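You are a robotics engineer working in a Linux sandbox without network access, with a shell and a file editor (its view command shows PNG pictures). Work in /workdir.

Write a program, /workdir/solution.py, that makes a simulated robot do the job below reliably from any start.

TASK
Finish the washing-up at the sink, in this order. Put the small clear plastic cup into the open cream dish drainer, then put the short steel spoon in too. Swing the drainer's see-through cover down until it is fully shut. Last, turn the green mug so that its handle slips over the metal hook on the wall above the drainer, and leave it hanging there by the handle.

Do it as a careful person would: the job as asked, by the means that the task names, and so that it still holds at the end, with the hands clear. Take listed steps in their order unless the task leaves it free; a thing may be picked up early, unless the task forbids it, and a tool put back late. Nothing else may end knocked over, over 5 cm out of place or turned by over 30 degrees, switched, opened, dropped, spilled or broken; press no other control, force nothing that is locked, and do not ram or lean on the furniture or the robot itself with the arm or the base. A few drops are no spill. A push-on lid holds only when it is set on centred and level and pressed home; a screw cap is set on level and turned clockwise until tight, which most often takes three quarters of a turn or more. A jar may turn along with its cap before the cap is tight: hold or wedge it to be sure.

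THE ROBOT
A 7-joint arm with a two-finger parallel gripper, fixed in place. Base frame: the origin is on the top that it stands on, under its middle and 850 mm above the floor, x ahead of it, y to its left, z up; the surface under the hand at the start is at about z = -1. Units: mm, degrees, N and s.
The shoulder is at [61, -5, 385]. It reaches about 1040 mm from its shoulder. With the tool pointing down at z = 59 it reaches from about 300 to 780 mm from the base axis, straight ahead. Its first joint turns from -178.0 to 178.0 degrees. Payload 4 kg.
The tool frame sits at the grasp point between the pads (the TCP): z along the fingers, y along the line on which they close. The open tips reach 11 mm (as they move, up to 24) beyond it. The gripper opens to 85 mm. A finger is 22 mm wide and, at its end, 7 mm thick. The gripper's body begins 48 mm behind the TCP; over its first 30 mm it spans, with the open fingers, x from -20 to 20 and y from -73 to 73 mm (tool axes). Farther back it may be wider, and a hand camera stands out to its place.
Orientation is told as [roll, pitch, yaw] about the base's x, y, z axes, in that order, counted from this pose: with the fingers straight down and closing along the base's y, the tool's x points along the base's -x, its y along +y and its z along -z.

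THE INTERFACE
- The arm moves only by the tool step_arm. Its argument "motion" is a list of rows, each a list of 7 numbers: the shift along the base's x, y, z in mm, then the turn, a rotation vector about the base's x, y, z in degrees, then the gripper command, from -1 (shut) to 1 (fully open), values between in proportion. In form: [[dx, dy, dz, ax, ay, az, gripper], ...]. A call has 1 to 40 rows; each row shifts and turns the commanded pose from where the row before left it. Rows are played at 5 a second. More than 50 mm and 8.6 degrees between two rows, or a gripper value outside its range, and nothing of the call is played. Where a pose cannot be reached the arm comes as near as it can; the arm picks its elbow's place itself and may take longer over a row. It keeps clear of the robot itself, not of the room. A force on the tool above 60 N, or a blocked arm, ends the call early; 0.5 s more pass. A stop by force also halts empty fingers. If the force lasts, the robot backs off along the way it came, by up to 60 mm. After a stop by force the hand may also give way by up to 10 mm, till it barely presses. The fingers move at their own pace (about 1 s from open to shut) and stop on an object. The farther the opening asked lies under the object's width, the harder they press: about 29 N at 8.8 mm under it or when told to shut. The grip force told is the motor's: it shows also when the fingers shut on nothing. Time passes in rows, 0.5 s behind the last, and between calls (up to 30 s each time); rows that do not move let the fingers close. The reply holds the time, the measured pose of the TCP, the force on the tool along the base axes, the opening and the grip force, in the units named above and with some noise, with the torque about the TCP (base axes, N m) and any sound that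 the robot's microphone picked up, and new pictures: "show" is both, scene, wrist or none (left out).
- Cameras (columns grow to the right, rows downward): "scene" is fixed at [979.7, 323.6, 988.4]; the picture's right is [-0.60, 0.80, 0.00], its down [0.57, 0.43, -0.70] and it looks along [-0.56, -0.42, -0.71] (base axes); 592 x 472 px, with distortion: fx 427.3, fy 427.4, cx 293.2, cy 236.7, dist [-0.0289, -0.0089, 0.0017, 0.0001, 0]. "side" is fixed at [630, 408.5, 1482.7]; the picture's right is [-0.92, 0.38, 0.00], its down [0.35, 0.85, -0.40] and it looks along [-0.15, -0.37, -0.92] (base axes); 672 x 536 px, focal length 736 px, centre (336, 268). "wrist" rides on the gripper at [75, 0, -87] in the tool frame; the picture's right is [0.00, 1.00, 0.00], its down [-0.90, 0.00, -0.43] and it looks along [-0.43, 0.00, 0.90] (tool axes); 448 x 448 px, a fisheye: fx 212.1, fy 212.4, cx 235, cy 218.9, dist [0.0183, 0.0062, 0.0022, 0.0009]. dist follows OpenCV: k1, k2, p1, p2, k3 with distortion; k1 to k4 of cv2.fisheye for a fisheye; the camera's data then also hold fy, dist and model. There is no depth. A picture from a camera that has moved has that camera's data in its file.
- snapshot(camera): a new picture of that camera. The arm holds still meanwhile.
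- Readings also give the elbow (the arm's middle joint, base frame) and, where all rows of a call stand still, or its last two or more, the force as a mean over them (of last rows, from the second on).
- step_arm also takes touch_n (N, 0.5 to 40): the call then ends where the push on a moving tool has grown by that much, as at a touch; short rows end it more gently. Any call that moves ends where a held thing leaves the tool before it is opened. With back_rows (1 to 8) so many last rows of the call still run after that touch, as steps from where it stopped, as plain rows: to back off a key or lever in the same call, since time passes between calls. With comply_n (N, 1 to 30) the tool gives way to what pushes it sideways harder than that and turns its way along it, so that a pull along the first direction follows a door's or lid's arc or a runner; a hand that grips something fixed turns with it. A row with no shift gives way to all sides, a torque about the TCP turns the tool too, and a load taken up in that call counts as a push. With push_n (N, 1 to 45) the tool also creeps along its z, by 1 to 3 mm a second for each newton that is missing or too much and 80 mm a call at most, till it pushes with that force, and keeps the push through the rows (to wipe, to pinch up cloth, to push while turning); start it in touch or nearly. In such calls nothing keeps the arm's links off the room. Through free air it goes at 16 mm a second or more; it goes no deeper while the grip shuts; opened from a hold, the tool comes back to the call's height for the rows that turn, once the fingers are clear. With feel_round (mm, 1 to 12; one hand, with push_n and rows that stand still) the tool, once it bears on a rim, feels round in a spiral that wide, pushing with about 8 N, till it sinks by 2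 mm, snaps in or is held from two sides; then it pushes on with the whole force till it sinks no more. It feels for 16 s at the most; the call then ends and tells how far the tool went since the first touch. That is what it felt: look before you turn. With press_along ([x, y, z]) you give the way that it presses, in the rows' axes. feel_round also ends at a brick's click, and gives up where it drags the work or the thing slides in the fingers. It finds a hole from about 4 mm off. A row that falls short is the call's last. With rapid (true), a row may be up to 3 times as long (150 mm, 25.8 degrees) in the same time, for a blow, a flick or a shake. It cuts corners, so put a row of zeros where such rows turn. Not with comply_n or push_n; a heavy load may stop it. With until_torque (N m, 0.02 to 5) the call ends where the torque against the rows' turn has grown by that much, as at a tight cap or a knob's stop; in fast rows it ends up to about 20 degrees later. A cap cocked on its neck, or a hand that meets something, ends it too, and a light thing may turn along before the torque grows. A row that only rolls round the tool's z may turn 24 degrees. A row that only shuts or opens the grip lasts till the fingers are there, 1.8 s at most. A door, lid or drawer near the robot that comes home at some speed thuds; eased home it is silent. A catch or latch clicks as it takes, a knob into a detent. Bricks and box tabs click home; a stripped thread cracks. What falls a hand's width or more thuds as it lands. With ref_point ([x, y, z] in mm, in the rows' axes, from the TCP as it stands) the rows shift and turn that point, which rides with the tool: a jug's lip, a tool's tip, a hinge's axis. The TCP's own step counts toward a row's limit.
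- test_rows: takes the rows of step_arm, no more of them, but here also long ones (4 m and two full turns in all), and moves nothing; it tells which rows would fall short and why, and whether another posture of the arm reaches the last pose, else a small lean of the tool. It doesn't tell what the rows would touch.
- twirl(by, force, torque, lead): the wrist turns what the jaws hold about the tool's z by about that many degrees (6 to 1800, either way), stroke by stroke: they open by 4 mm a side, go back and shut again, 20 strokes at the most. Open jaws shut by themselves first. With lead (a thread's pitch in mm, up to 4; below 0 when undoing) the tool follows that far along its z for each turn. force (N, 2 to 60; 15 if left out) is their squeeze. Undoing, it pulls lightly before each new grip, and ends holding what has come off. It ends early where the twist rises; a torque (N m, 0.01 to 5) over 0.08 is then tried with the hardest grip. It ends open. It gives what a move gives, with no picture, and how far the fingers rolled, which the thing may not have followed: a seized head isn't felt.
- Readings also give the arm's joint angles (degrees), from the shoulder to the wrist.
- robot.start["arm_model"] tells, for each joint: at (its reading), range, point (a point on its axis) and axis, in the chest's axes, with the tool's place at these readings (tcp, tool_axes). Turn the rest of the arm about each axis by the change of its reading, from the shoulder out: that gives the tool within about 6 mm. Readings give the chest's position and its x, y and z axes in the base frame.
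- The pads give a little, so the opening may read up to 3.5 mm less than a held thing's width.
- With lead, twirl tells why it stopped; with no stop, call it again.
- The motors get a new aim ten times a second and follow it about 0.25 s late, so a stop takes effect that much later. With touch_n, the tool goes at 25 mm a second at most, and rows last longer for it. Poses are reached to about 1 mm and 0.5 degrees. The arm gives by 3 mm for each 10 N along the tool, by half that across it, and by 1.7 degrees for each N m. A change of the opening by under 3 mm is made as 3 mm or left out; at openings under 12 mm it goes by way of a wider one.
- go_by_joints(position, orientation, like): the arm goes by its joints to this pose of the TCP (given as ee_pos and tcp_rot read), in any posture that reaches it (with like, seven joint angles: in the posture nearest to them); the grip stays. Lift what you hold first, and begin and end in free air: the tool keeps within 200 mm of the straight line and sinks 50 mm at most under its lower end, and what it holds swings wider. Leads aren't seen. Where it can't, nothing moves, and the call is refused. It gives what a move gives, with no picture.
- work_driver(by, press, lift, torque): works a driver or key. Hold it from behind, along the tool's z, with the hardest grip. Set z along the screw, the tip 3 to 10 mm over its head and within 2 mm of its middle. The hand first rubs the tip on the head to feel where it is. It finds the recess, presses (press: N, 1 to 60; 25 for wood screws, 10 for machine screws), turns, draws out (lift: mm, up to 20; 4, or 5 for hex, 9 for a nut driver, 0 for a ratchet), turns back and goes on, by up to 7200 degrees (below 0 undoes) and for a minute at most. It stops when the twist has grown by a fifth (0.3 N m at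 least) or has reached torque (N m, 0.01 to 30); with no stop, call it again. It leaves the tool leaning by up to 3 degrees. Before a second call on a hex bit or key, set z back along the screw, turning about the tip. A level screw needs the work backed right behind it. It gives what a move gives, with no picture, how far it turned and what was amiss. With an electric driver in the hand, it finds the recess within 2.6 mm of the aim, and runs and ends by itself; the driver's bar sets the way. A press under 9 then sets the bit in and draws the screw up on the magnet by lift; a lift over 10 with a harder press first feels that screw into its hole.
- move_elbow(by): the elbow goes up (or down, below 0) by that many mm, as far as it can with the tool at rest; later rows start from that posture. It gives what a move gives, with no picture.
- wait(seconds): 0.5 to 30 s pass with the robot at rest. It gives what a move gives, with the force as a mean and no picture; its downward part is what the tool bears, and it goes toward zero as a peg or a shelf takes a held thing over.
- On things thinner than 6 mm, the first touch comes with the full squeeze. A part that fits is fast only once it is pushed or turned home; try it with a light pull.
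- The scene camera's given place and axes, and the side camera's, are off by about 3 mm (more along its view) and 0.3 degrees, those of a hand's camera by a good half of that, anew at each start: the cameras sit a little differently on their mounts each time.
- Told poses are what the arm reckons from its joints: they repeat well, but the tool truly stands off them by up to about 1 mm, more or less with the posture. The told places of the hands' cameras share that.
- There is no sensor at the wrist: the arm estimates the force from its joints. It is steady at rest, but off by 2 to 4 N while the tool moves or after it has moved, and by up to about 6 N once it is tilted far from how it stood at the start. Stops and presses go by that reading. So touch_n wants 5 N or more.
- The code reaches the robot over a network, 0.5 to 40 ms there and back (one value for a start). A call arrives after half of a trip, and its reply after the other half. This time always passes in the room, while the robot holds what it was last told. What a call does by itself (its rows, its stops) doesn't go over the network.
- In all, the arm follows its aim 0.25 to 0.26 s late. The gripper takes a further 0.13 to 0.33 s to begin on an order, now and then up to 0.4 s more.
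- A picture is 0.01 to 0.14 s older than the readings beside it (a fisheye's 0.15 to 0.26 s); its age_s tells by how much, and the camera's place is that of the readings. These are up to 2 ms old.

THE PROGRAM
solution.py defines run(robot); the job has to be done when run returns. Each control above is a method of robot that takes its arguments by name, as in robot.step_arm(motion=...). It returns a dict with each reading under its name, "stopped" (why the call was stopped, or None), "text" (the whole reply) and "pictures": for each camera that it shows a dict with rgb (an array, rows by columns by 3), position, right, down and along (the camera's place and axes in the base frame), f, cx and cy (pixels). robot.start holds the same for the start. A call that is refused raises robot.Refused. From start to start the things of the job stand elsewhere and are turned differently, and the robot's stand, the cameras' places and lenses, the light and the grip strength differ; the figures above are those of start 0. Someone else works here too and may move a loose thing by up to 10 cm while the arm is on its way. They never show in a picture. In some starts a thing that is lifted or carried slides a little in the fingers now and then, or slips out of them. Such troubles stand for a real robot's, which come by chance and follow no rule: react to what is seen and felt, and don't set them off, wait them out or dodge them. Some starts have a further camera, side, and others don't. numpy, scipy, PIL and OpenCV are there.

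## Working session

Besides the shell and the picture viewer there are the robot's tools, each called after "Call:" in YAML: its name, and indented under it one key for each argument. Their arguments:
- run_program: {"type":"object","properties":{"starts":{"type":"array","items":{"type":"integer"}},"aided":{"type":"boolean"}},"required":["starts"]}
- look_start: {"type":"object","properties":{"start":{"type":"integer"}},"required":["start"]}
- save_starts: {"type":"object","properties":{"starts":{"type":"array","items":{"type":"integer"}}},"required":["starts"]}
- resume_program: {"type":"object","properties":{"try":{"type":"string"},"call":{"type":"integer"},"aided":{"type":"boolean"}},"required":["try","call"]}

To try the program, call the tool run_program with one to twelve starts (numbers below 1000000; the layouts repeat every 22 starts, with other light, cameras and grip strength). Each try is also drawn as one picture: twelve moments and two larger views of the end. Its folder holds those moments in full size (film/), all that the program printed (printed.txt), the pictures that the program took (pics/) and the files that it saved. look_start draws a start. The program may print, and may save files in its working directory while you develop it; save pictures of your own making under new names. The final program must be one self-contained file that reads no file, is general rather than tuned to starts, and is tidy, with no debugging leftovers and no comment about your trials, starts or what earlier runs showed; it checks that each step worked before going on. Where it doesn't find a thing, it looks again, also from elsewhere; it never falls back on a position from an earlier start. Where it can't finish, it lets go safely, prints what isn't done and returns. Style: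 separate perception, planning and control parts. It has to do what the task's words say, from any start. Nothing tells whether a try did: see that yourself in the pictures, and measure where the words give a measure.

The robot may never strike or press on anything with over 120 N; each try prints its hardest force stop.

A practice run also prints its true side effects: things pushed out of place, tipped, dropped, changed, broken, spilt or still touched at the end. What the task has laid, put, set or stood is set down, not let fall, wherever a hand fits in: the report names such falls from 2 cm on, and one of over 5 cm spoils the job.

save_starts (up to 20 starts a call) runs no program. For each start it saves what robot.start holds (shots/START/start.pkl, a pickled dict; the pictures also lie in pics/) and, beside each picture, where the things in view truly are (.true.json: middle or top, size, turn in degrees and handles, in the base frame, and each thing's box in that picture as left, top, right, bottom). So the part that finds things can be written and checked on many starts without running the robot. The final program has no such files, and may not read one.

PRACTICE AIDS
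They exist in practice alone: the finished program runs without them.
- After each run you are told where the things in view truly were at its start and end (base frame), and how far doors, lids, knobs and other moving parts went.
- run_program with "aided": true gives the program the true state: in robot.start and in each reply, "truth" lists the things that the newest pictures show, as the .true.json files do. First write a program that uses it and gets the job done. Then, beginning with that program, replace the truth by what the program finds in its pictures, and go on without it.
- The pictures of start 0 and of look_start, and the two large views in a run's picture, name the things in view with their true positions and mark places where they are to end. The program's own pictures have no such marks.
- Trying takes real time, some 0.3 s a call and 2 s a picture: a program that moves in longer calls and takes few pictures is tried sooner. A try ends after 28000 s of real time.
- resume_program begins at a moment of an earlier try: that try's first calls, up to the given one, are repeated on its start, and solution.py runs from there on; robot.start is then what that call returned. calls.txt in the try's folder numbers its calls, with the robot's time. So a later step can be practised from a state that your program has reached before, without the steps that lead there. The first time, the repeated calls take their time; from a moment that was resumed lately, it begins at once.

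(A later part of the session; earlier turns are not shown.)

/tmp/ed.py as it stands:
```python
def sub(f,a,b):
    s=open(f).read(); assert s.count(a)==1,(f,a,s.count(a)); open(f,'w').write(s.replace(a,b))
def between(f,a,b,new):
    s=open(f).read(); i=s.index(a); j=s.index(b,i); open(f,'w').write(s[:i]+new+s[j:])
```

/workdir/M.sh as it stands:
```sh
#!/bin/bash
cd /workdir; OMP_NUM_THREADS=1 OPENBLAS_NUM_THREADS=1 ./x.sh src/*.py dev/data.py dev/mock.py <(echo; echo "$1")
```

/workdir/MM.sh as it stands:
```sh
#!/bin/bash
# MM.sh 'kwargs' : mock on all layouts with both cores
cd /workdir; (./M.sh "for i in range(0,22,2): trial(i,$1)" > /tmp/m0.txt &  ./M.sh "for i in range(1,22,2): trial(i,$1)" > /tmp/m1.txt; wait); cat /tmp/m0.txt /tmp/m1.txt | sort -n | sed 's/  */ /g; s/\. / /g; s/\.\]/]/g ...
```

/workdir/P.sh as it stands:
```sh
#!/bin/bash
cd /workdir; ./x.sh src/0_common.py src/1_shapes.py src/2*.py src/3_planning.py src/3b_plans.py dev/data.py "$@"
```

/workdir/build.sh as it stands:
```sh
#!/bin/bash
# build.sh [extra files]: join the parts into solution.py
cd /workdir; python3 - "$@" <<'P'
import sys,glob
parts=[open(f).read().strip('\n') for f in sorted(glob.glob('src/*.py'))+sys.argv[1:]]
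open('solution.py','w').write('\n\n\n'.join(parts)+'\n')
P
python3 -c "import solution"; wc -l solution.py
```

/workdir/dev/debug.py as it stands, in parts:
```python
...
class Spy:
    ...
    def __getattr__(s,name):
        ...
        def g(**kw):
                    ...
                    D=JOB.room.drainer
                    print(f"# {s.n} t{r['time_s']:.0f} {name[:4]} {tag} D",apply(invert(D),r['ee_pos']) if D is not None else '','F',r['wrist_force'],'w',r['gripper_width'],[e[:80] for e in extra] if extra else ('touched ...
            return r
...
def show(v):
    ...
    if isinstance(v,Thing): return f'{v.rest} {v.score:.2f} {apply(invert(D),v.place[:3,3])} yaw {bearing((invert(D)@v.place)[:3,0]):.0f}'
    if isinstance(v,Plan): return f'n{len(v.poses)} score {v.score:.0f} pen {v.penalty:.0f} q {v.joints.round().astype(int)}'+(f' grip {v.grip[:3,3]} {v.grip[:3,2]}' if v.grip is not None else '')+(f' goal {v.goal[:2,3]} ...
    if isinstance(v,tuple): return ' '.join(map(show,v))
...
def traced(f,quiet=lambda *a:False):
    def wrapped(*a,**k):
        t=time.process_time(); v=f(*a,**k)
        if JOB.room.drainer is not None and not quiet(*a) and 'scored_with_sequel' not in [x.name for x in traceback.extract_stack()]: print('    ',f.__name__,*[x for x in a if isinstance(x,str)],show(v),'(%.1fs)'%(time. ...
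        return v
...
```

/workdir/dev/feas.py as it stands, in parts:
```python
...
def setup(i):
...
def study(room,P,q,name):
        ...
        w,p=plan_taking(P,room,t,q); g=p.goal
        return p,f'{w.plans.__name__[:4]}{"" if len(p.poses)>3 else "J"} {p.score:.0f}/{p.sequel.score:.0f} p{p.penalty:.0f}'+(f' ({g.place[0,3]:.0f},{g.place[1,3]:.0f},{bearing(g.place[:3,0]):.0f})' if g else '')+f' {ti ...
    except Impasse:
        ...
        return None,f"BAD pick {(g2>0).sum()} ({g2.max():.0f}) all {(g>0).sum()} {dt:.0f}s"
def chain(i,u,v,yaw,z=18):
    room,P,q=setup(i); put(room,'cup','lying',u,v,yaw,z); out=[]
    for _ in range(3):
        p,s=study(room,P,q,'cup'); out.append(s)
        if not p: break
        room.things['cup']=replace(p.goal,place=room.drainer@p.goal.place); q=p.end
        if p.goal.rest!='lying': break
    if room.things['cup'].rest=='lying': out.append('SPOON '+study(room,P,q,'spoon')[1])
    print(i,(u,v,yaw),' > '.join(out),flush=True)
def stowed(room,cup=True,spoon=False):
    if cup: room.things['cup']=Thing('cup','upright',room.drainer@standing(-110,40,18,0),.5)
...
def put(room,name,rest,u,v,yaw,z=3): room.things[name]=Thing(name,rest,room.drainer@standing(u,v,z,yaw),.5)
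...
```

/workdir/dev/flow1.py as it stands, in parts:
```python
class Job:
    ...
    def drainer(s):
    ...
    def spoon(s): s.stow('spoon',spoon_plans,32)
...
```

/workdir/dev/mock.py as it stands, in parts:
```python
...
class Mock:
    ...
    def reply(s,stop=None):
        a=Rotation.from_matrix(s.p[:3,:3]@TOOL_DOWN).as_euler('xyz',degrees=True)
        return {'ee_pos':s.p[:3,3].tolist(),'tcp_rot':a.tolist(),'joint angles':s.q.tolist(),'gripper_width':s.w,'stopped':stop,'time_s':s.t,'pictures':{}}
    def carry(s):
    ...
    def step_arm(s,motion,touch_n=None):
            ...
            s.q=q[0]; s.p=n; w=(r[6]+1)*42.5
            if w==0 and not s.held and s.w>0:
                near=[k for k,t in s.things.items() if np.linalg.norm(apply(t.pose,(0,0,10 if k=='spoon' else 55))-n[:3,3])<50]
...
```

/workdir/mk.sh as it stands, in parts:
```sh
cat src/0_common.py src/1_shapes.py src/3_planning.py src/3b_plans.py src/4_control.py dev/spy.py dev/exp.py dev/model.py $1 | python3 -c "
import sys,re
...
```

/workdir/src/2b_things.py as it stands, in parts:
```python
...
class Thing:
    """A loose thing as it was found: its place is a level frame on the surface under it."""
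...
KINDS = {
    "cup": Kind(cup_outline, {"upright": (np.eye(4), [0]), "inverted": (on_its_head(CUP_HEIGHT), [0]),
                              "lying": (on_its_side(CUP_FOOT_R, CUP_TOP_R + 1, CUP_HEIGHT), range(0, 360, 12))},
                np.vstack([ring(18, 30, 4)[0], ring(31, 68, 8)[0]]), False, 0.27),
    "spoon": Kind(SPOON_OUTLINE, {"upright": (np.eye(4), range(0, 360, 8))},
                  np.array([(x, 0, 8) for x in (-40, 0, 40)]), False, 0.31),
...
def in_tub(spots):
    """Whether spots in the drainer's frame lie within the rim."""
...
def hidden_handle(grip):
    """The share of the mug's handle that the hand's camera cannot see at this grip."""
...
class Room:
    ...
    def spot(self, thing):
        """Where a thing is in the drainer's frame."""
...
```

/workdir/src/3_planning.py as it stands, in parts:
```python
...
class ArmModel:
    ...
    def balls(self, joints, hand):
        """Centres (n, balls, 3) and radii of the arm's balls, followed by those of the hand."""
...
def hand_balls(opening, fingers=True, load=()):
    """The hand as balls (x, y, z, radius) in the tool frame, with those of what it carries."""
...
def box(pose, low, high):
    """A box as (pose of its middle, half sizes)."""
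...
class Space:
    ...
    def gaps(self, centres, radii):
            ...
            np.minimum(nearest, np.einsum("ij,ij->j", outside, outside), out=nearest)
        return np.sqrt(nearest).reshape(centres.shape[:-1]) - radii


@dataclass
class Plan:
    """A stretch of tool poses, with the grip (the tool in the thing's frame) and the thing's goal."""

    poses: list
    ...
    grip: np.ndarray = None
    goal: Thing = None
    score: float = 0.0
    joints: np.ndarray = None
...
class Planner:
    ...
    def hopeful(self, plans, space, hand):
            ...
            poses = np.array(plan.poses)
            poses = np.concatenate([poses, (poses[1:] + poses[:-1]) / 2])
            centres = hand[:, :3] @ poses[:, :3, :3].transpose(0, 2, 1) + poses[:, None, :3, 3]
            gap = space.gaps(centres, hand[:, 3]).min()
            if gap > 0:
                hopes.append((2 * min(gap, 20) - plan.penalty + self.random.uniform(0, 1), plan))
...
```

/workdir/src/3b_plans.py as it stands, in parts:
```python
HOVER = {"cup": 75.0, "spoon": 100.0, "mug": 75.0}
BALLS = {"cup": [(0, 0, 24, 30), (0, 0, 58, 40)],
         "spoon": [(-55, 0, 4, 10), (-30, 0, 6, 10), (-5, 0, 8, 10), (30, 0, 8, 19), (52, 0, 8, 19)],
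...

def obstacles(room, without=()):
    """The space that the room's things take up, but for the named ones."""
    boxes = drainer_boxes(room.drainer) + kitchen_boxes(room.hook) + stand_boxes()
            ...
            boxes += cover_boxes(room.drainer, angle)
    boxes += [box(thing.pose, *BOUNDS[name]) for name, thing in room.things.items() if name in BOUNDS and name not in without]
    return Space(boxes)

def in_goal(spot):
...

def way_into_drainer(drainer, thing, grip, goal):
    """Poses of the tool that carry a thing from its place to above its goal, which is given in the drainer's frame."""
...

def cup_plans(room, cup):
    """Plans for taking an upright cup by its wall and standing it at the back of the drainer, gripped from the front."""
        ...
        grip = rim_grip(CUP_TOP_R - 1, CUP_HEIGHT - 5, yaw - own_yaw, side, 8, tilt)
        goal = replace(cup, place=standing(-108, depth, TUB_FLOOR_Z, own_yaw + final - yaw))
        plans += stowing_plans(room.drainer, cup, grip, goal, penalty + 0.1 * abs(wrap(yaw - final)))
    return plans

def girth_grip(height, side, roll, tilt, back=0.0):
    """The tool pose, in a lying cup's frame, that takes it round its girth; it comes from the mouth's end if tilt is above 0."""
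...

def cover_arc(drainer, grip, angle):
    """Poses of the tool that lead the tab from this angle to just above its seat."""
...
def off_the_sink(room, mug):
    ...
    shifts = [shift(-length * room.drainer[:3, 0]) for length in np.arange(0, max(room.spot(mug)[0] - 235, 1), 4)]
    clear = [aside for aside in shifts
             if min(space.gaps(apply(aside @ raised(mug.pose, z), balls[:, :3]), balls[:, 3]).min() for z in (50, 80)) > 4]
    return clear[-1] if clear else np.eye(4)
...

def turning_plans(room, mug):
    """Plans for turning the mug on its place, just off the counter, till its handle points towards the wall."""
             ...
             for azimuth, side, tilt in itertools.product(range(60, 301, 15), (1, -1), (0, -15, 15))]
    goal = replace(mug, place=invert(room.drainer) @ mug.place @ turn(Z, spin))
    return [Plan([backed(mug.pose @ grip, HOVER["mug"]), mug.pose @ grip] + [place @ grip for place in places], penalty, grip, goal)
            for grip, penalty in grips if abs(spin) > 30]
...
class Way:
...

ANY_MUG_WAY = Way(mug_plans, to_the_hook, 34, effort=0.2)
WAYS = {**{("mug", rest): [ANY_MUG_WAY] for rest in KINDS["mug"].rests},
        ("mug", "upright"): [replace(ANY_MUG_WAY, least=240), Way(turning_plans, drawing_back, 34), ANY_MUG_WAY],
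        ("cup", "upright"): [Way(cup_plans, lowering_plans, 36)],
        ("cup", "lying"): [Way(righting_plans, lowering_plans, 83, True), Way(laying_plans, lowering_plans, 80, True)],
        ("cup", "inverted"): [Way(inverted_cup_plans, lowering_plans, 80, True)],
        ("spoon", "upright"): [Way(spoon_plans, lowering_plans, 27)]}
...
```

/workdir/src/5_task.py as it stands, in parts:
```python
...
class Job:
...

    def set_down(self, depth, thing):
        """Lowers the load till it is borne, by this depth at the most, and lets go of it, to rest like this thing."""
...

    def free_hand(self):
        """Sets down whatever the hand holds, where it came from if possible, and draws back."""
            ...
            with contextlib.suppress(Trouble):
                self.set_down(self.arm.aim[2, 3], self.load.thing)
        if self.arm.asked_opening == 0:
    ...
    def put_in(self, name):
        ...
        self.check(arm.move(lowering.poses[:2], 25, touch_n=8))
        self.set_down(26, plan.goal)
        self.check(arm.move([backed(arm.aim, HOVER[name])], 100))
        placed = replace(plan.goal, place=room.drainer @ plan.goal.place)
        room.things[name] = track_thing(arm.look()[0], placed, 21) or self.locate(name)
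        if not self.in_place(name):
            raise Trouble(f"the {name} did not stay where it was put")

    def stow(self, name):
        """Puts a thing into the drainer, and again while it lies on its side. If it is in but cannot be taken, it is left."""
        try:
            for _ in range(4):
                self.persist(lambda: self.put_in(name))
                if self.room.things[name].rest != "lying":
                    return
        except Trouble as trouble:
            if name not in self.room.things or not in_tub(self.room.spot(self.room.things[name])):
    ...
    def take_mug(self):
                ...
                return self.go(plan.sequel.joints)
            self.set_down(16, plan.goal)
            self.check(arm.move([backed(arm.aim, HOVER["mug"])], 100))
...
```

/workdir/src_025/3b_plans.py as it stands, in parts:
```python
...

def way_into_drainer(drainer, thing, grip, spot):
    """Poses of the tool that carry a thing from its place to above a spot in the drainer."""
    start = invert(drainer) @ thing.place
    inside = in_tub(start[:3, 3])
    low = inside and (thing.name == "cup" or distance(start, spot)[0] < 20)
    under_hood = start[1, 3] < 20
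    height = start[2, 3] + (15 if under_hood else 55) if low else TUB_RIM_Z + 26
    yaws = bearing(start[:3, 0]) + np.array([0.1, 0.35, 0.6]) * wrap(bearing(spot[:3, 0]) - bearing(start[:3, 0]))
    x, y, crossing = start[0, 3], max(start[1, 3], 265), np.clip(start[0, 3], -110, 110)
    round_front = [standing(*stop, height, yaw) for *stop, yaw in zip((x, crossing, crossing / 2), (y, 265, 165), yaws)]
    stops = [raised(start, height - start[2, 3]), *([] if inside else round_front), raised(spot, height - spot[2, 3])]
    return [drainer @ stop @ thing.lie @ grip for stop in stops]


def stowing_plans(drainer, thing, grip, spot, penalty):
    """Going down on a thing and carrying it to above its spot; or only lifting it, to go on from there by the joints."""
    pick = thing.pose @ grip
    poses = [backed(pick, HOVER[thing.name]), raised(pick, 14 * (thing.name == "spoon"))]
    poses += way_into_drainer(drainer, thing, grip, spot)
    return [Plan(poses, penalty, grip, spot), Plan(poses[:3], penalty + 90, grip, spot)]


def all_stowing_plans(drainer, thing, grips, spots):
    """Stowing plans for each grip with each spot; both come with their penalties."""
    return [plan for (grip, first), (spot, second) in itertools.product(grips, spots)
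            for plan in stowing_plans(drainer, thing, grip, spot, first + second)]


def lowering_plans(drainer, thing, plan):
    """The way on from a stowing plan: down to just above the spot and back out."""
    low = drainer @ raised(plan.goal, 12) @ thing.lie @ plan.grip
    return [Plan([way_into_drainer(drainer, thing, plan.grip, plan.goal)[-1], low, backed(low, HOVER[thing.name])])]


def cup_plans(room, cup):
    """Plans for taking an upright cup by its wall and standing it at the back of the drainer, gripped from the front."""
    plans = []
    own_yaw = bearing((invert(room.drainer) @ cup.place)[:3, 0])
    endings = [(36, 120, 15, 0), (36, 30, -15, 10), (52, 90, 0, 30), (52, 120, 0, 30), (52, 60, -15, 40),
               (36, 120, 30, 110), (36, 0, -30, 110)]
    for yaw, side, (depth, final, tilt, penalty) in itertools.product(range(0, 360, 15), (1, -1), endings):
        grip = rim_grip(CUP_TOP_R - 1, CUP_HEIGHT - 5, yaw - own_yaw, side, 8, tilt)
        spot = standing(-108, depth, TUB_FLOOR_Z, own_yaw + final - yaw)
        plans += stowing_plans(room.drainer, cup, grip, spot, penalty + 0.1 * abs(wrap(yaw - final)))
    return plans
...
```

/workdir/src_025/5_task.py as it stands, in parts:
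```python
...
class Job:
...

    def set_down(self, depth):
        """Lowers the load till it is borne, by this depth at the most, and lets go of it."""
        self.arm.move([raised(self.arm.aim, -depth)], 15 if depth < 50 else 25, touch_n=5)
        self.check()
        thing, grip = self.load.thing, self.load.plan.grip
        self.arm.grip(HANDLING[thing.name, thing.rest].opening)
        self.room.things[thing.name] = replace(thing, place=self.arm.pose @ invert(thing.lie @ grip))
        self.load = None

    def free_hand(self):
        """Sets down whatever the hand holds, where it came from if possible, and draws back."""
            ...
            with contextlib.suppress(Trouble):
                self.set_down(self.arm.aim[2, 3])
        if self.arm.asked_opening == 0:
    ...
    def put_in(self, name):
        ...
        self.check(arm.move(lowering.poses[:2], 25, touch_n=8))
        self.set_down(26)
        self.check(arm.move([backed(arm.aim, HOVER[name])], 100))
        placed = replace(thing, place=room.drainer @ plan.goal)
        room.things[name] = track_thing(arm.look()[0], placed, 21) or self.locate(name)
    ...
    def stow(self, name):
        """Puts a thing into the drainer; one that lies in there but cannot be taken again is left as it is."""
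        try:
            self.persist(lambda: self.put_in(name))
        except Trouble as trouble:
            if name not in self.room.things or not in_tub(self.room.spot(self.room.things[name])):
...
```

```bash
cd /workdir && cat > /tmp/e3.py <<'E'
import sys; sys.path.insert(0,'/tmp')
from ed import *
P='src/3b_plans.py'; T='src/5_task.py'; L='src/3_planning.py'
between(P,'def way_into_drainer','def cup_plans','''def way_into_drainer(drainer, thing, grip, spot):
    """Poses of the tool that carry a thing from its place to above a spot in the drainer."""
    start = invert(drainer) @ thing.place
    inside = in_tub(start[:3, 3])
    low = inside and (thing.name == "cup" or distance(start, spot)[0] < 20)
    under_hood = start[1, 3] < 20
    height = start[2, 3] + (15 if under_hood else 55) if low else TUB_RIM_Z + 26
    yaws = bearing(start[:3, 0]) + np.array([0.1, 0.35, 0.6]) * wrap(bearing(spot[:3, 0]) - bearing(start[:3, 0]))
    x, y, crossing = start[0, 3], max(start[1, 3], 265), np.clip(start[0, 3], -110, 110)
    round_front = [standing(*stop, height, yaw) for *stop, yaw in zip((x, crossing, crossing / 2), (y, 265, 165), yaws)]
    stops = [raised(start, height - start[2, 3]), *([] if inside else round_front), raised(spot, height - spot[2, 3])]
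    return [drainer @ stop @ thing.lie @ grip for stop in stops]


def stowing_plans(drainer, thing, grip, spot, penalty):
    """Going down on a thing and carrying it to above its spot; or only lifting it, to go on from there by the joints."""
    pick = thing.pose @ grip
    poses = [backed(pick, HOVER[thing.name]), raised(pick, 14 * (thing.name == "spoon"))]
    poses += way_into_drainer(drainer, thing, grip, spot)
    return [Plan(poses, penalty, grip, spot), Plan(poses[:3], penalty + 90, grip, spot)]


def all_stowing_plans(drainer, thing, grips, spots):
    """Stowing plans for each grip with each spot; both come with their penalties."""
    return [plan for (grip, first), (spot, second) in itertools.product(grips, spots)
            for plan in stowing_plans(drainer, thing, grip, spot, first + second)]


def lowering_plans(room, thing, plan):
    """The way on from a stowing plan: down to just above the spot and back out."""
    low = room.drainer @ raised(plan.goal, 12) @ thing.lie @ plan.grip
    return [Plan([way_into_drainer(room.drainer, thing, plan.grip, plan.goal)[-1], low, backed(low, HOVER[thing.name])])]


def spoon_grip(side=1, tilt=0.0):
    """The tool pose, in the spoon's frame, that takes it by its neck."""
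    return turn(Y, tilt, (2, 0, 0)) @ frame((2, 0, FINGER_REACH), -Z, side * X)


def spoon_spots(drainer, space):
    """The spots, with their penalties, where the drainer's floor is free for the spoon; best in front of the cup."""
    places = itertools.product((-120, -104, -88, -72, -56), (38, 66, 94, 122, 140), range(-80, 91, 15), (0, 180))
    spots = [(standing(x, y, TUB_FLOOR_Z, yaw + flip), 0.3 * np.hypot(x + 88, y - 122) + 0.15 * abs(yaw - 25))
             for x, y, yaw, flip in places]
    gaps = space.gaps_at([drainer @ raised(spot, 20) for spot, _ in spots], np.array(BALLS["spoon"]))
    return list(itertools.compress(spots, gaps > 0))


def leaves_room(room, cup):
    """Whether the hand can lay the spoon in beside a cup that is there."""
    space = obstacles(room, room.things, [cup])
    lows = [room.drainer @ raised(spot, 12) @ spoon_grip() for spot, _ in spoon_spots(room.drainer, space)]
    return sum(space.gaps_at([low, backed(low, HOVER["spoon"])], hand_balls(27)).min() > 2 for low in lows) > 5


''')
sub(P,'''        goal = replace(cup, place=standing(-108, depth, TUB_FLOOR_Z, own_yaw + final - yaw))
        plans += stowing_plans(room.drainer, cup, grip, goal, penalty''','''        spot = standing(-108, depth, TUB_FLOOR_Z, own_yaw + final - yaw)
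        plans += stowing_plans(room.drainer, cup, grip, spot, penalty''')
between(P,'def girth_grip','def cover_arc','''def girth_grips(cup):
    """Tool poses, with their penalties, that take a lying or inverted cup round its girth with the palm clear of it."""
    if cup.rest == "inverted":
        return [(turn(Z, yaw) @ turn(Y, tilt, 25 * Z) @ frame(25 * Z, Z, X), abs(tilt))
                for yaw, tilt in itertools.product(range(0, 360, 30), (0, -20, 20))]
    stations = ((30, 9), (30, -11), (30, -26), (25, -41), (15, -56), (15, 9), (45, 9), (55, 29), (58, 50))
    return [(backed(turn(Z, roll) @ turn(Y, tilt, height * Z) @ frame(height * Z, X, side * Z), 2 + abs(roll) / 4),
             abs(roll) + abs(tilt - 9) / 2 + abs(height - 30))
            for (height, tilt), roll, side in itertools.product(stations, (0, -15, 15, -30, 30, -45, 45), (1, -1))]


def fallen_cup_plans(room, cup):
    """Plans for laying a cup that has fallen over in the drainer as it lies, so that the spoon still fits in."""
    space, hand = obstacles(room, ["cup"]), hand_balls(GIRTH_OPENING)
    grips = [(grip, penalty) for grip, penalty in girth_grips(cup)
             if space.gaps_at([cup.pose @ backed(grip, length) for length in (0, HOVER["cup"])], hand).min() > 0]
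    spots = [(standing(x, y, TUB_FLOOR_Z, room.yaw(cup) + spin), penalty + 0.2 * abs(spin))
             for x, y, penalty in ((-88, 40, 0), (-105, 30, 15), (-70, 30, 15), (-88, 15, 30), (-80, 130, 40))
             for spin in range(-120, 121, 30)]
    spots = [(spot, penalty) for spot, penalty in spots if leaves_room(room, replace(cup, place=room.drainer @ spot))]
    return all_stowing_plans(room.drainer, cup, grips, spots)


def spoon_plans(room, spoon):
    """Plans for taking the spoon and laying it where the drainer's floor is free, or where it lies if that will do."""
    space, hand = obstacles(room, ["spoon"]), hand_balls(27)
    spots = spoon_spots(room.drainer, space)
    if in_goal(room.spot(spoon)):
        spots.append((invert(room.drainer) @ spoon.place, -30))
    plans = []
    for side, tilt in itertools.product((1, -1), (0, -15, 15, -25, 25, -35, 35)):
        grip = spoon_grip(side, tilt)
        gaps = space.gaps_at([room.drainer @ raised(spot, 12) @ grip for spot, _ in spots], hand)
        plans += all_stowing_plans(room.drainer, spoon, [(grip, 2 * abs(tilt))], itertools.compress(spots, gaps > 0))
    return plans


''')
sub(P,'''    goal = replace(mug, place=invert(room.drainer) @ mug.place @ turn(Z, spin))
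''','''    goal = invert(room.drainer) @ mug.place @ turn(Z, spin)
''')
sub(P,'''[Way(righting_plans, lowering_plans, 83, True), Way(laying_plans, lowering_plans, 80, True)],
        ("cup", "inverted"): [Way(inverted_cup_plans, lowering_plans, 80, True)],''','''[Way(fallen_cup_plans, lowering_plans, GIRTH_OPENING, True)],
        ("cup", "inverted"): [Way(fallen_cup_plans, lowering_plans, GIRTH_OPENING, True)],''')
sub(P,'BALLS = {"cup"','GIRTH_OPENING = 80.0\nBALLS = {"cup"')
sub(P,'''def obstacles(room, without=()):
    """The space that the room's things take up, but for the named ones."""''','''def obstacles(room, without=(), further=()):
    """The space that the room's things take up, but for the named ones, and with some further ones."""''')
sub(P,'''    boxes += [box(thing.pose, *BOUNDS[name]) for name, thing in room.things.items() if name in BOUNDS and name not in without]
    return Space(boxes)''','''    things = [thing for name, thing in room.things.items() if name not in without] + list(further)
    return Space(boxes + [box(thing.pose, *BOUNDS[thing.name]) for thing in things if thing.name in BOUNDS])''')
sub(L,"    goal: Thing = None\n","    goal: np.ndarray = None\n")
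sub(L,"and the thing's goal.","and where the thing is to be set down.")
sub(L,'''.reshape(centres.shape[:-1]) - radii
''','''.reshape(centres.shape[:-1]) - radii

    def gaps_at(self, poses, balls):
        """The clearance, at each of these poses, of a body that is given as balls."""
        poses = np.reshape(poses, (-1, 4, 4))
        return self.gaps(balls[:, :3] @ poses[:, :3, :3].transpose(0, 2, 1) + poses[:, None, :3, 3], balls[:, 3]).min(1)
''')
sub(L,'''            poses = np.concatenate([poses, (poses[1:] + poses[:-1]) / 2])
            centres = hand[:, :3] @ poses[:, :3, :3].transpose(0, 2, 1) + poses[:, None, :3, 3]
            gap = space.gaps(centres, hand[:, 3]).min()
''','''            gap = space.gaps_at(np.concatenate([poses, (poses[1:] + poses[:-1]) / 2]), hand).min()
''')
sub(P,'''    clear = [aside for aside in shifts
             if min(space.gaps(apply(aside @ raised(mug.pose, z), balls[:, :3]), balls[:, 3]).min() for z in (50, 80)) > 4]''',
'''    clear = [aside for aside in shifts if space.gaps_at([aside @ raised(mug.pose, z) for z in (50, 80)], balls).min() > 4]''')
between(T,"    def set_down","    def free_hand",'''    def set_down(self, depth):
        """Lowers the load till it is borne, by this depth at the most, and lets go of it."""
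        self.arm.move([raised(self.arm.aim, -depth)], 15 if depth < 50 else 25, touch_n=5)
        self.check()
        thing, grip = self.load.thing, self.load.plan.grip
        self.arm.grip(self.load.way.opening)
        self.room.things[thing.name] = replace(thing, place=self.arm.pose @ invert(thing.lie @ grip))
        self.load = None

''')
sub(T,"self.set_down(self.arm.aim[2, 3], self.load.thing)","self.set_down(self.arm.aim[2, 3])")
sub(T,"self.set_down(26, plan.goal)","self.set_down(26)")
sub(T,"self.set_down(16, plan.goal)","self.set_down(16)")
sub(T,"placed = replace(plan.goal, place=room.drainer @ plan.goal.place)","placed = replace(thing, place=room.drainer @ plan.goal)")
sub(T,'''        """Puts a thing into the drainer, and again while it lies on its side. If it is in but cannot be taken, it is left."""
        try:
            for _ in range(4):
                self.persist(lambda: self.put_in(name))
                if self.room.things[name].rest != "lying":
                    return
''','''        """Puts a thing into the drainer; one that lies in there but cannot be taken again is left as it is."""
        try:
            self.persist(lambda: self.put_in(name))
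''')
sub(T,'''        if not self.in_place(name):
            raise''','''        if not self.in_place(name) or name == "cup" and not leaves_room(room, room.things[name]):
            raise''')
F='dev/feas.py'
sub(F,"f' ({g.place[0,3]:.0f},{g.place[1,3]:.0f},{bearing(g.place[:3,0]):.0f})' if g else ''","f' ({g[0,3]:.0f},{g[1,3]:.0f},{bearing(g[:3,0]):.0f})' if g is not None else ''")
between(F,"def chain","def stowed",'''def chain(i,u,v,yaw,z=18):
    room,P,q=setup(i); put(room,'cup','lying',u,v,yaw,z); out=[]
    p,s=study(room,P,q,'cup'); out.append(s)
    if p: room.things['cup']=replace(room.things['cup'],place=room.drainer@p.goal); q=p.end
    out.append(f"room {int(leaves_room(room,room.things['cup']))} "+study(room,P,q,'spoon')[1])
    print(i,(u,v,yaw),' > '.join(out),flush=True)
''')
E
python3 /tmp/e3.py; cat > /tmp/t.py <<'E'
REAL=[(-58,28,-128),(-105,148,157),(-101,-20,-133),(-64,149,152),(-94,15,-149),(-54,-47,-133),(-140,30,-87),(-55,54,-70)]
E
echo 'for c in REAL: chain(6,*c)' > /tmp/a.py; echo 'for c in REAL: chain(2,*c)' > /tmp/b.py; time ./two.sh dev/feas.py /tmp/t.py
```

```text
6 (-58, 28, -128) fall 481/285 p46 (-88,40,-158) 5s > room 1 spoo 465/237 p9 (-72,140,-140) 1s
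6 (-105, 148, 157) BAD pick 700 (3) all 480 11s > room 0 spoo 431/252 p77 (-88,38,40) 3s
6 (-101, -20, -133) fall 535/305 p32 (-105,30,-133) 7s > room 1 spoo 480/246 p2 (-88,122,40) 2s
6 (-64, 149, 152) fall 414/259 p54 (-88,40,-88) 15s > room 1 spoo 488/244 p16 (-72,140,-35) 2s
6 (-94, 15, -149) fall 546/305 p25 (-88,40,-149) 5s > room 1 spoo 481/241 p16 (-72,140,-35) 2s
6 (-54, -47, -133) fall 460/284 p46 (-88,40,-163) 6s > room 1 spoo 465/237 p9 (-72,140,-140) 2s
6 (-140, 30, -87) noplans > room 1 spoo 480/244 p0 (-88,122,25) 3s
6 (-55, 54, -70) fall 484/285 p30 (-88,40,-130) 9s > room 1 spoo 479/244 p16 (-72,140,-35) 2s
2 (-58, 28, -128) fall 449/285 p46 (-88,40,-158) 5s > room 1 spoo 477/233 p2 (-88,122,40) 2s
2 (-105, 148, 157) BAD pick 700 (3) all 480 10s > room 0 spoo 389/240 p76 (-72,38,25) 2s
2 (-101, -20, -133) fall 529/305 p32 (-105,30,-133) 4s > room 1 spoo 499/256 p5 (-72,122,25) 2s
2 (-64, 149, 152) fall 402/261 p54 (-88,40,-88) 12s > room 1 spoo 503/250 p16 (-72,140,-35) 2s
2 (-94, 15, -149) fall 533/304 p25 (-88,40,-149) 5s > room 1 spoo 503/250 p16 (-72,140,-35) 2s
2 (-54, -47, -133) fall 441/287 p46 (-88,40,-163) 6s > room 1 spoo 481/237 p2 (-88,122,40) 3s
2 (-140, 30, -87) noplans > room 1 spoo 484/250 p0 (-88,122,25) 2s
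2 (-55, 54, -70) fall 472/303 p30 (-88,40,-130) 7s > room 1 spoo 491/249 p16 (-72,140,-35) 2s
real	1m28.311s
user	2m42.492s
sys	0m0.921s
```

```bash
cd /workdir && cat > /tmp/a.py <<'E'
room,P,q=setup(2)
for v in (25,36,52,62,72): print(v,[int(leaves_room(room,Thing('cup','upright',room.drainer@standing(u,v,18,y),1))) for u in (-125,-108,-90) for y in (0,45)])
for i in range(22):
    room,P,q=setup(i); stowed(room,True,True); p,s=study(room,P,q,'mug')
    if p and p.goal is not None:
        room.things['mug']=replace(room.things['mug'],place=room.drainer@p.goal); s+=' > '+study(room,P,p.end,'mug')[1]
    print(i,s,end=' | ',flush=True)
print()
for i,yaw in ((7,180),(7,150),(7,60),(21,180),(21,120),(21,30),(3,150),(6,-150)):
    room,P,q=setup(i); stowed(room,True,True); u,v,_=room.spot(room.things['mug']); put(room,'mug','upright',u,v,yaw); o=[]
    for _ in range(3):
        p,s=study(room,P,q,'mug'); o.append(s)
        if not p or p.goal is None: break
        room.things['mug']=replace(room.things['mug'],place=room.drainer@p.goal); q=p.end
    print(i,yaw,' > '.join(o),flush=True)
E
cat > /tmp/b.py <<'E'
rng=np.random.default_rng(1); n=0
while n<24:
    u,v,y=rng.uniform(-145,-30),rng.uniform(-90,165),rng.uniform(-180,180)
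    ends=np.array([(u,v,0)])+np.array([40*heading(y)+37*heading(y+90),40*heading(y)-37*heading(y+90),-40*heading(y)+24*heading(y+90),-40*heading(y)-24*heading(y+90)])
    if ends[:,0].min()<-172 or ends[:,0].max()>-3 or ends[:,1].max()>196 or ends[:,1].min()<-135: continue
    n+=1; chain(int(rng.integers(22)),round(u),round(v),round(y))
E
time ./two.sh dev/feas.py
```

```text
25 [1, 1, 1, 1, 1, 1]
36 [1, 1, 1, 1, 1, 1]
52 [1, 1, 1, 0, 0, 0]
62 [0, 0, 0, 0, 0, 0]
72 [0, 0, 0, 0, 0, 0]
0 mug_ 507/268 p12 3s | 1 mug_ 555/275 p0 2s | 2 mug_ 559/276 p0 3s | 3 mug_ 507/274 p12 4s | 4 mug_ 560/276 p0 2s | 5 mug_ 550/268 p6 2s | 6 mug_ 518/268 p6 3s | 7 mug_ 460/267 p75 10s | 8 mug_ 540/274 p0 4s | 9 mug_ 553/276 p0 2s | 10 mug_ 549/275 p0 2s | 11 mug_ 496/252 p18 6s | 12 mug_ 559/276 p0 3s | 13 mug_ 546/263 p0 3s | 14 mug_ 550/268 p6 3s | 15 mug_ 471/275 p12 2s | 16 mug_ 451/256 p12 3s | 17 mug_ 546/270 p6 4s | 18 mug_ 507/256 p12 6s | 19 mug_ 570/281 p0 2s | 20 mug_ 555/275 p0 2s | 21 mug_ 475/256 p12 6s | 
7 180 mug_ 445/258 p81 8s
7 150 mug_ 450/278 p72 6s
7 60 mug_ 447/256 p18 3s
21 180 mug_ 437/274 p66 8s
21 120 mug_J 402/282 p118 3s
21 30 mug_J 472/279 p70 3s
3 150 mug_ 457/283 p60 3s
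6 -150 mug_J 462/274 p76 8s
2 (-107, 111, -71) fall 499/296 p51 (-88,40,-41) 9s > room 1 spoo 493/253 p5 (-72,122,25) 2s
9 (-115, 101, -79) fall 504/291 p36 (-88,40,-49) 4s > room 1 spoo 485/243 p16 (-72,140,-35) 2s
15 (-62, 48, -80) fall 497/292 p16 (-88,40,-110) 4s > room 1 spoo 502/261 p30 (-88,122,25) 1s
3 (-73, 108, 41) fall 485/274 p41 (-88,40,71) 12s > room 1 spoo 498/253 p0 (-88,122,25) 2s
16 (-92, -74, 51) fall 464/283 p64 (-88,40,51) 5s > room 1 spoo 482/245 p5 (-72,122,25) 2s
18 (-77, -24, 122) fall 484/299 p65 (-88,40,122) 5s > room 1 spoo 483/242 p16 (-72,140,-35) 3s
1 (-86, 40, 91) fall 500/294 p50 (-88,40,91) 4s > room 1 spoo 475/236 p5 (-72,122,25) 2s
3 (-51, 84, 103) BAD pick 144 (1) all 105 4s > room 0 noplans
10 (-123, 115, -111) fall 450/291 p42 (-88,40,-51) 6s > room 1 spoo 491/243 p16 (-72,140,-35) 2s
1 (-91, -20, -177) fall 499/291 p40 (-88,40,-177) 5s > room 1 spoo 480/243 p7 (-72,122,40) 2s
21 (-71, 94, 121) fall 454/267 p36 (-88,40,151) 7s > room 1 spoo 498/253 p2 (-88,122,40) 1s
6 (-120, 73, 110) fall 508/296 p51 (-88,40,140) 5s > room 1 spoo 484/239 p14 (-88,140,-35) 2s
19 (-117, 106, -104) fall 478/291 p42 (-88,40,-44) 4s > room 1 spoo 498/255 p5 (-72,122,25) 1s
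18 (-102, -9, 69) fall 465/276 p54 (-88,40,39) 5s > room 1 spoo 481/242 p16 (-72,140,-35) 2s
13 (-124, 11, -178) fall 512/300 p25 (-88,40,-178) 4s > room 1 spoo 462/232 p7 (-72,122,40) 2s
5 (-97, -63, 48) fall 475/292 p78 (-105,30,48) 6s > room 1 spoo 463/235 p5 (-72,122,25) 3s
3 (-101, 95, 55) fall 514/299 p56 (-88,40,85) 8s > room 1 spoo 499/255 p2 (-88,122,40) 3s
9 (-45, 71, 112) BAD pick 140 (2) all 94 4s > room 0 spoo 399/215 p8 (-88,140,-140) 0s
16 (-106, 49, -109) fall 496/274 p31 (-88,40,-79) 6s > room 1 spoo 478/241 p16 (-72,140,-35) 2s
21 (-117, -24, -154) fall 523/305 p32 (-88,40,-154) 4s > room 1 spoo 488/248 p9 (-72,140,-140) 2s
17 (-115, 105, 71) fall 465/286 p71 (-88,40,101) 5s > room 1 spoo 489/244 p2 (-88,122,40) 2s
2 (-102, 17, 59) fall 511/291 p48 (-88,40,59) 3s > room 1 spoo 499/256 p5 (-72,122,25) 1s
15 (-93, 60, 122) fall 484/279 p36 (-88,40,152) 3s > room 1 spoo 495/248 p2 (-88,122,40) 1s
15 (-103, 24, -48) fall 501/291 p30 (-88,40,-48) 3s > room 1 spoo 501/250 p16 (-72,140,-35) 1s
real	2m57.717s
user	4m55.621s
sys	0m2.221s
```

```bash
cd /workdir && cat > /tmp/e4.py <<'E'
import sys; sys.path.insert(0,'/tmp')
from ed import *
P='src/3b_plans.py'; T='src/5_task.py'; L='src/3_planning.py'
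sub(P,"(-88, 15, 30), (-80, 130, 40))","(-50, 40, 30), (-88, 15, 30), (-80, 135, 40))")
sub(T,'''name == "cup" and not leaves_room''','''thing.rest != "upright" and not leaves_room''')
sub(P,'''def turning_plans(''','''def handy_mug_plans(room, mug):
    return [plan for plan in mug_plans(room, mug) if plan.penalty < 45]


def turning_plans(''')
between(P,'ANY_MUG_WAY = ','        ("cup", "upright")','''WAYS = {**{("mug", rest): [Way(mug_plans, to_the_hook, 34, effort=0.2)] for rest in KINDS["mug"].rests},
        ("mug", "upright"): [Way(handy_mug_plans, to_the_hook, 34, effort=0.2, least=240), Way(turning_plans, drawing_back, 34),
                             Way(mug_plans, to_the_hook, 34, effort=0.2)],
''')
E
python3 /tmp/e4.py; cat > /tmp/t.py <<'E'
def mugchain(i,yaw=None):
    room,P,q=setup(i); stowed(room,True,True); u,v,_=room.spot(room.things['mug']); o=[]
    if yaw is not None: put(room,'mug','upright',u,v,yaw)
    for _ in range(3):
        p,s=study(room,P,q,'mug'); o.append(s)
        if not p or p.goal is None: break
        room.things['mug']=replace(room.things['mug'],place=room.drainer@p.goal); q=p.end
    print(i,yaw,' > '.join(o),flush=True)
E
echo 'for c in ((7,),(11,),(15,),(16,),(21,),(3,),(7,180),(7,150),(7,60)): mugchain(*c)' > /tmp/a.py;  echo 'for c in ((21,180),(21,120),(21,30),(3,150),(6,-150)): mugchain(*c)
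chain(3,-51,84,103); chain(9,-45,71,112); chain(6,-105,148,157)' > /tmp/b.py; time ./two.sh dev/feas.py /tmp/t.py
```

```text
7 None mug_ 460/267 p75 10s
11 None hand 508/264 p18 2s
15 None hand 470/267 p21 1s
16 None hand 455/260 p12 1s
21 None hand 474/256 p12 1s
3 None hand 507/274 p12 1s
7 180 mug_ 445/259 p81 8s
7 150 mug_ 452/281 p72 7s
7 60 hand 432/241 p18 1s
21 180 mug_ 440/277 p66 8s
21 120 mug_J 407/287 p118 4s
21 30 mug_J 468/274 p70 5s
3 150 mug_ 457/283 p60 3s
6 -150 turn 524/285 p0 (252,69,-75) 2s > hand 535/276 p12 2s
3 (-51, 84, 103) BAD pick 180 (1) all 134 4s > room 0 noplans
9 (-45, 71, 112) BAD pick 176 (2) all 123 7s > room 0 spoo 402/199 p8 (-88,140,-140) 0s
6 (-105, 148, 157) BAD pick 880 (3) all 615 10s > room 0 spoo 440/263 p78 (-104,38,40) 5s
real	1m5.654s
user	1m36.860s
sys	0m0.714s
```

```bash
cd /workdir && cat > /tmp/e5.py <<'E'
import sys; sys.path.insert(0,'/tmp')
from ed import *
P='src/3b_plans.py'
between(P,'def mug_plans','def mug_on_hook','''def mug_grips():
    """Tool poses, with their penalties, that pinch the mug's rim away from its handle."""
    return [(rim_grip(MUG_R - 2, MUG_HEIGHT - 6, azimuth, side, 0, tilt), 0.6 * abs(tilt) + 0.2 * max(azimuth - 195, 75 - azimuth, 0))
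            for azimuth, side, tilt in itertools.product(range(60, 301, 15), (1, -1), (0, -10, 10, -20, 20, -30, 30))]


def mug_plans(room, mug):
    """Plans for taking the mug, best with the handle in the camera's sight, and lifting it away from the sink."""
    plans, aside = [], off_the_sink(room, mug)
    for grip, penalty in mug_grips():
        pick = mug.pose @ grip
        lifts = [(0, [raised(pick, 12), aside @ raised(pick, 25), aside @ raised(pick, 170)]), (70, [raised(pick, 60)])]
        plans += [Plan([backed(pick, HOVER["mug"]), pick] + lift, penalty + 90 * hidden_handle(grip) + extra, grip)
                  for extra, lift in lifts]
    return plans


def handy_mug_plans(room, mug):
    return [plan for plan in mug_plans(room, mug) if plan.penalty < 45]


def turning_plans(room, mug):
    """Plans for turning the mug on its place, just off the counter, so that its handle points more towards the wall."""
    plans, wanted = [], wrap(-75 - room.yaw(mug))
    for (grip, penalty), spin in itertools.product(mug_grips(), np.arange(40, min(abs(wanted), 120) + 1, 20)):
        pick, spins = mug.pose @ grip, [turn(Z, angle) for angle in np.linspace(0, np.copysign(spin, wanted), 6)]
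        poses = [backed(pick, HOVER["mug"]), pick] + [raised(mug.pose, 8) @ part @ grip for part in spins]
        plans.append(Plan(poses, penalty - spin / 2, grip, invert(room.drainer) @ mug.place @ spins[-1]))
    return plans


''')
E
python3 /tmp/e5.py; echo 'for c in ((7,),(7,),(7,180),(7,150),(7,120)): mugchain(*c)' > /tmp/a.py;  echo 'for c in ((21,180),(21,120),(21,30),(3,150),(6,-150)): mugchain(*c)' > /tmp/b.py; time ./two.sh dev/feas.py /tmp/t.py
```

```text
7 None turn 503/250 p-14 (281,103,-124) 11s > hand 511/273 p12 2s
7 None turn 503/250 p-14 (281,103,-124) 9s > hand 511/273 p12 3s
7 180 turn 503/254 p-11 (281,103,-140) 10s > hand 485/265 p24 2s
7 150 turn 496/253 p-5 (281,103,-170) 11s > turn 527/269 p-14 (281,103,-130) 7s > hand 517/265 p30 3s
7 120 hand 450/271 p30 1s
21 180 turn 479/258 p-5 (284,47,-140) 3s > hand 469/242 p24 1s
21 120 mug_J 403/283 p118 5s
21 30 turn 497/258 p-20 (284,47,-10) 2s > hand 478/276 p9 1s
3 150 turn 471/253 p1 (283,36,-170) 2s > turn 468/232 p-5 (283,36,-130) 3s > hand 492/260 p30 2s
6 -150 turn 540/281 p-30 (252,69,-90) 4s > hand 527/262 p6 5s
real	1m0.499s
user	1m27.538s
sys	0m0.697s
```

```bash
cd /workdir && cat > /tmp/e6.py <<'E'
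import sys; sys.path.insert(0,'/tmp')
from ed import *
sub('dev/debug.py',"'scored_with_sequel'","'with_sequels'")
sub('dev/debug.py',"""f' {v.goal or ""}')""","""'')+(f' seq {v.sequel.score:.0f}' if v.sequel else '')""")
sub('dev/debug.py',"'w',r['gripper_width'],[e","'w',r['gripper_width'],r['grasp_force'],[e")
M='dev/mock.py'
sub(M,"'gripper_width':s.w,","'gripper_width':s.w,'grasp_force':25 if s.held or s.w==0 else 0,")
sub(M,"            if w==0 and not s.held and s.w>0:","""            c=s.things['cup']
            if 40<w<62 and c.rest!='upright' and s.w>w and np.linalg.norm(apply(c.pose,(0,0,35))-n[:3,3])<40 or s.held=='cup' and 40<w<62:
                if not s.held: s.held='cup'; s.g=invert(c.place)@n
                s.w=61
            elif w==0 and not s.held and s.w>0:""")
E
python3 /tmp/e6.py; ./build.sh; time ./MM.sh 'seed=4,move=0.4'; time ./MM.sh 'seed=5,slip=0.03,most=1'
```

```text
1844 solution.py
clean: 22
clean: 18
6 BAD sim 173s cpu 25s [] ['put_in.take.plan_taking', 'put_in.take.plan_taking', 'The cup went into the drainer, but may not have been set dow', 'put_back.put_in.take.plan_taking', 'put_back.put_in.take.plan_taking', 'The cup went into the drainer, but may not have been set dow']
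13 BAD sim 183s cpu 34s [] ['put_in.take.plan_taking', 'put_in.take.plan_taking', 'The cup went into the drainer, but may not have been set dow', 'put_back.put_in.take.plan_taking', 'put_back.put_in.take.plan_taking', 'The cup went into the drainer, but may not have been set dow']
19 BAD sim 164s cpu 14s ['spoon upright [-50 160 18]'] ['put_in.take.plan_taking', 'put_in.take.plan_taking', 'The spoon went into the drainer, but may not have been set d']
21 BAD sim 186s cpu 27s [] ['put_in.take.plan_taking', 'put_in.take.plan_taking', 'The cup went into the drainer, but may not have been set dow', 'put_back.put_in.take.plan_taking', 'put_back.put_in.take.plan_taking', 'The cup went into the drainer, but may not have been set dow']
real	2m43.998s
user	5m11.508s
sys	0m2.880s

real	3m41.519s
user	6m53.007s
sys	0m2.648s
```

```bash
cd /workdir && ./build.sh dev/debug.py
```

```text
1916 solution.py
```

Call:
run_program:
  starts: [66,72,73,75]

```text
start 66: the program ran to its end; ended at 307 s after 143 calls; force stops 0; side effects: none; picture: runs/028_start66/film.png
truly, at the start (base frame, mm): clear plastic cup middle [729.0, 51.0, 44.0], turned -93.0 degrees; dish drainer top [388.0, -88.0, 18.0], turned -90.0 degrees; short steel spoon middle [570.0, 143.0, 7.0], turned 0.0 degrees; drainer cover middle [478.0, -163.0, 421.0], turned to 112.0 degrees (shut 0.0, open 112.0); enamel mug middle [743.0, -105.0, 42.0], turned 95.0 degrees; drainer wall hook top [550.0, -318.0, 486.0], turned -180.0 degrees
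truly, at the end (base frame, mm): clear plastic cup middle [360.0, -123.0, 58.0], turned -138.0 degrees; dish drainer top [388.0, -86.0, 18.0], turned -90.0 degrees; short steel spoon middle [382.0, -45.0, 21.0], turned -65.0 degrees; drainer cover middle [478.0, -36.0, 221.0], turned to -0.0 degrees (shut 0.0, open 112.0); enamel mug middle [547.0, -304.0, 443.0], turned -52.0 degrees; drainer wall hook top [550.0, -318.0, 486.0], turned -180.0 degrees; covered dish drainer middle [478.0, -136.0, 140.0], turned -90.0 degrees
truly, parts that move: drainer cover turns from 0 (shut) to 112 (open) degrees: 112 at the start, -0 to 112 on the way, -0 at the end; kitchen tap lever turns from 0 (shut) to 80 (open) degrees: 0 at the start, 0 to 0 on the way, 0 at the end
Mishap: the cup slipped out of the fingers
Mishap: the fingers missed the cup
Done: cup and spoon are in the drainer, its cover is shut and the mug hangs on the hook.
end t 307.4 drainer [ 478.1 -167.8    0. ] 0.0

start 72: the program ran to its end; ended at 304 s after 139 calls; force stops 0; side effects: none; picture: runs/028_start72/film.png
truly, at the start (base frame, mm): clear plastic cup middle [426.0, 592.0, 44.0], turned 87.0 degrees; dish drainer top [337.0, 212.0, 18.0], turned -45.0 degrees; short steel spoon middle [302.0, 504.0, 7.0], turned 45.0 degrees; drainer cover middle [453.0, 223.0, 421.0], turned to 112.0 degrees (shut 0.0, open 112.0); enamel mug middle [598.0, 435.0, 42.0], turned -45.0 degrees; drainer wall hook top [614.0, 164.0, 486.0], turned -135.0 degrees
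truly, at the end (base frame, mm): clear plastic cup middle [368.0, 170.0, 58.0], turned 48.0 degrees; dish drainer top [338.0, 211.0, 18.0], turned -45.0 degrees; short steel spoon middle [311.0, 241.0, 21.0], turned -19.0 degrees; drainer cover middle [367.0, 310.0, 221.0], turned to -0.0 degrees (shut 0.0, open 112.0); enamel mug middle [600.0, 171.0, 442.0], turned -1.0 degrees; drainer wall hook top [614.0, 164.0, 486.0], turned -135.0 degrees
truly, parts that move: drainer cover turns from 0 (shut) to 112 (open) degrees: 112 at the start, -0 to 112 on the way, -0 at the end; kitchen tap lever turns from 0 (shut) to 80 (open) degrees: 0 at the start, 0 to 0 on the way, 0 at the end
Mishap: the mug slipped out of the fingers
Done: cup and spoon are in the drainer, its cover is shut and the mug hangs on the hook.
end t 304.2 drainer [458.2 217.6   0. ] 44.9

start 73: the program ran to its end; ended at 333 s after 152 calls; force stops 0; side effects: none; picture: runs/028_start73/film.png
truly, at the start (base frame, mm): clear plastic cup middle [453.0, 490.0, 44.0], turned 60.0 degrees; dish drainer top [407.0, 141.0, 18.0], turned -45.0 degrees; short steel spoon middle [373.0, 434.0, 7.0], turned 45.0 degrees; drainer cover middle [524.0, 152.0, 421.0], turned to 112.0 degrees (shut 0.0, open 112.0); enamel mug middle [647.0, 406.0, 42.0], turned -119.0 degrees; drainer wall hook top [684.0, 93.0, 486.0], turned -135.0 degrees
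truly, at the end (base frame, mm): clear plastic cup middle [424.0, 101.0, 58.0], turned 57.0 degrees; dish drainer top [406.0, 143.0, 18.0], turned -45.0 degrees; short steel spoon middle [372.0, 170.0, 21.0], turned -7.0 degrees; drainer cover middle [435.0, 241.0, 221.0], turned to -0.0 degrees (shut 0.0, open 112.0); enamel mug middle [670.0, 100.0, 443.0], turned -2.0 degrees; drainer wall hook top [684.0, 93.0, 486.0], turned -135.0 degrees; covered dish drainer middle [505.0, 171.0, 140.0], turned -45.0 degrees
truly, parts that move: drainer cover turns from 0 (shut) to 112 (open) degrees: 112 at the start, -0 to 112 on the way, -0 at the end; kitchen tap lever turns from 0 (shut) to 80 (open) degrees: 0 at the start, 0 to 0 on the way, 0 at the end
Mishap: the spoon slipped out of the fingers
Done: cup and spoon are in the drainer, its cover is shut and the mug hangs on the hook.
end t 333.2 drainer [527.2 148.7   0. ] 44.7

start 75: the program ran to its end; ended at 255 s after 114 calls; force stops 0; side effects: none; picture: runs/028_start75/film.png
truly, at the start (base frame, mm): clear plastic cup middle [373.0, 516.0, 44.0], turned 123.0 degrees; dish drainer top [337.0, 141.0, 18.0], turned -45.0 degrees; short steel spoon middle [302.0, 434.0, 7.0], turned 45.0 degrees; drainer cover middle [453.0, 152.0, 421.0], turned to 112.0 degrees (shut 0.0, open 112.0); enamel mug middle [580.0, 397.0, 42.0], turned -35.0 degrees; drainer wall hook top [614.0, 93.0, 486.0], turned -135.0 degrees; covered dish drainer middle [436.0, 170.0, 140.0], turned -45.0 degrees
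truly, at the end (base frame, mm): clear plastic cup middle [354.0, 104.0, 58.0], turned 137.0 degrees; dish drainer top [336.0, 143.0, 18.0], turned -45.0 degrees; short steel spoon middle [317.0, 184.0, 21.0], turned -5.0 degrees; drainer cover middle [365.0, 241.0, 221.0], turned to -0.0 degrees (shut 0.0, open 112.0); enamel mug middle [605.0, 97.0, 440.0], turned 20.0 degrees; drainer wall hook top [614.0, 93.0, 486.0], turned -135.0 degrees
truly, parts that move: drainer cover turns from 0 (shut) to 112 (open) degrees: 112 at the start, -0 to 112 on the way, -0 at the end; kitchen tap lever turns from 0 (shut) to 80 (open) degrees: 0 at the start, 0 to 0 on the way, 0 at the end
Done: cup and spoon are in the drainer, its cover is shut and the mug hangs on the hook.
end t 255.0 drainer [457.2 148.6   0. ] 44.9
```

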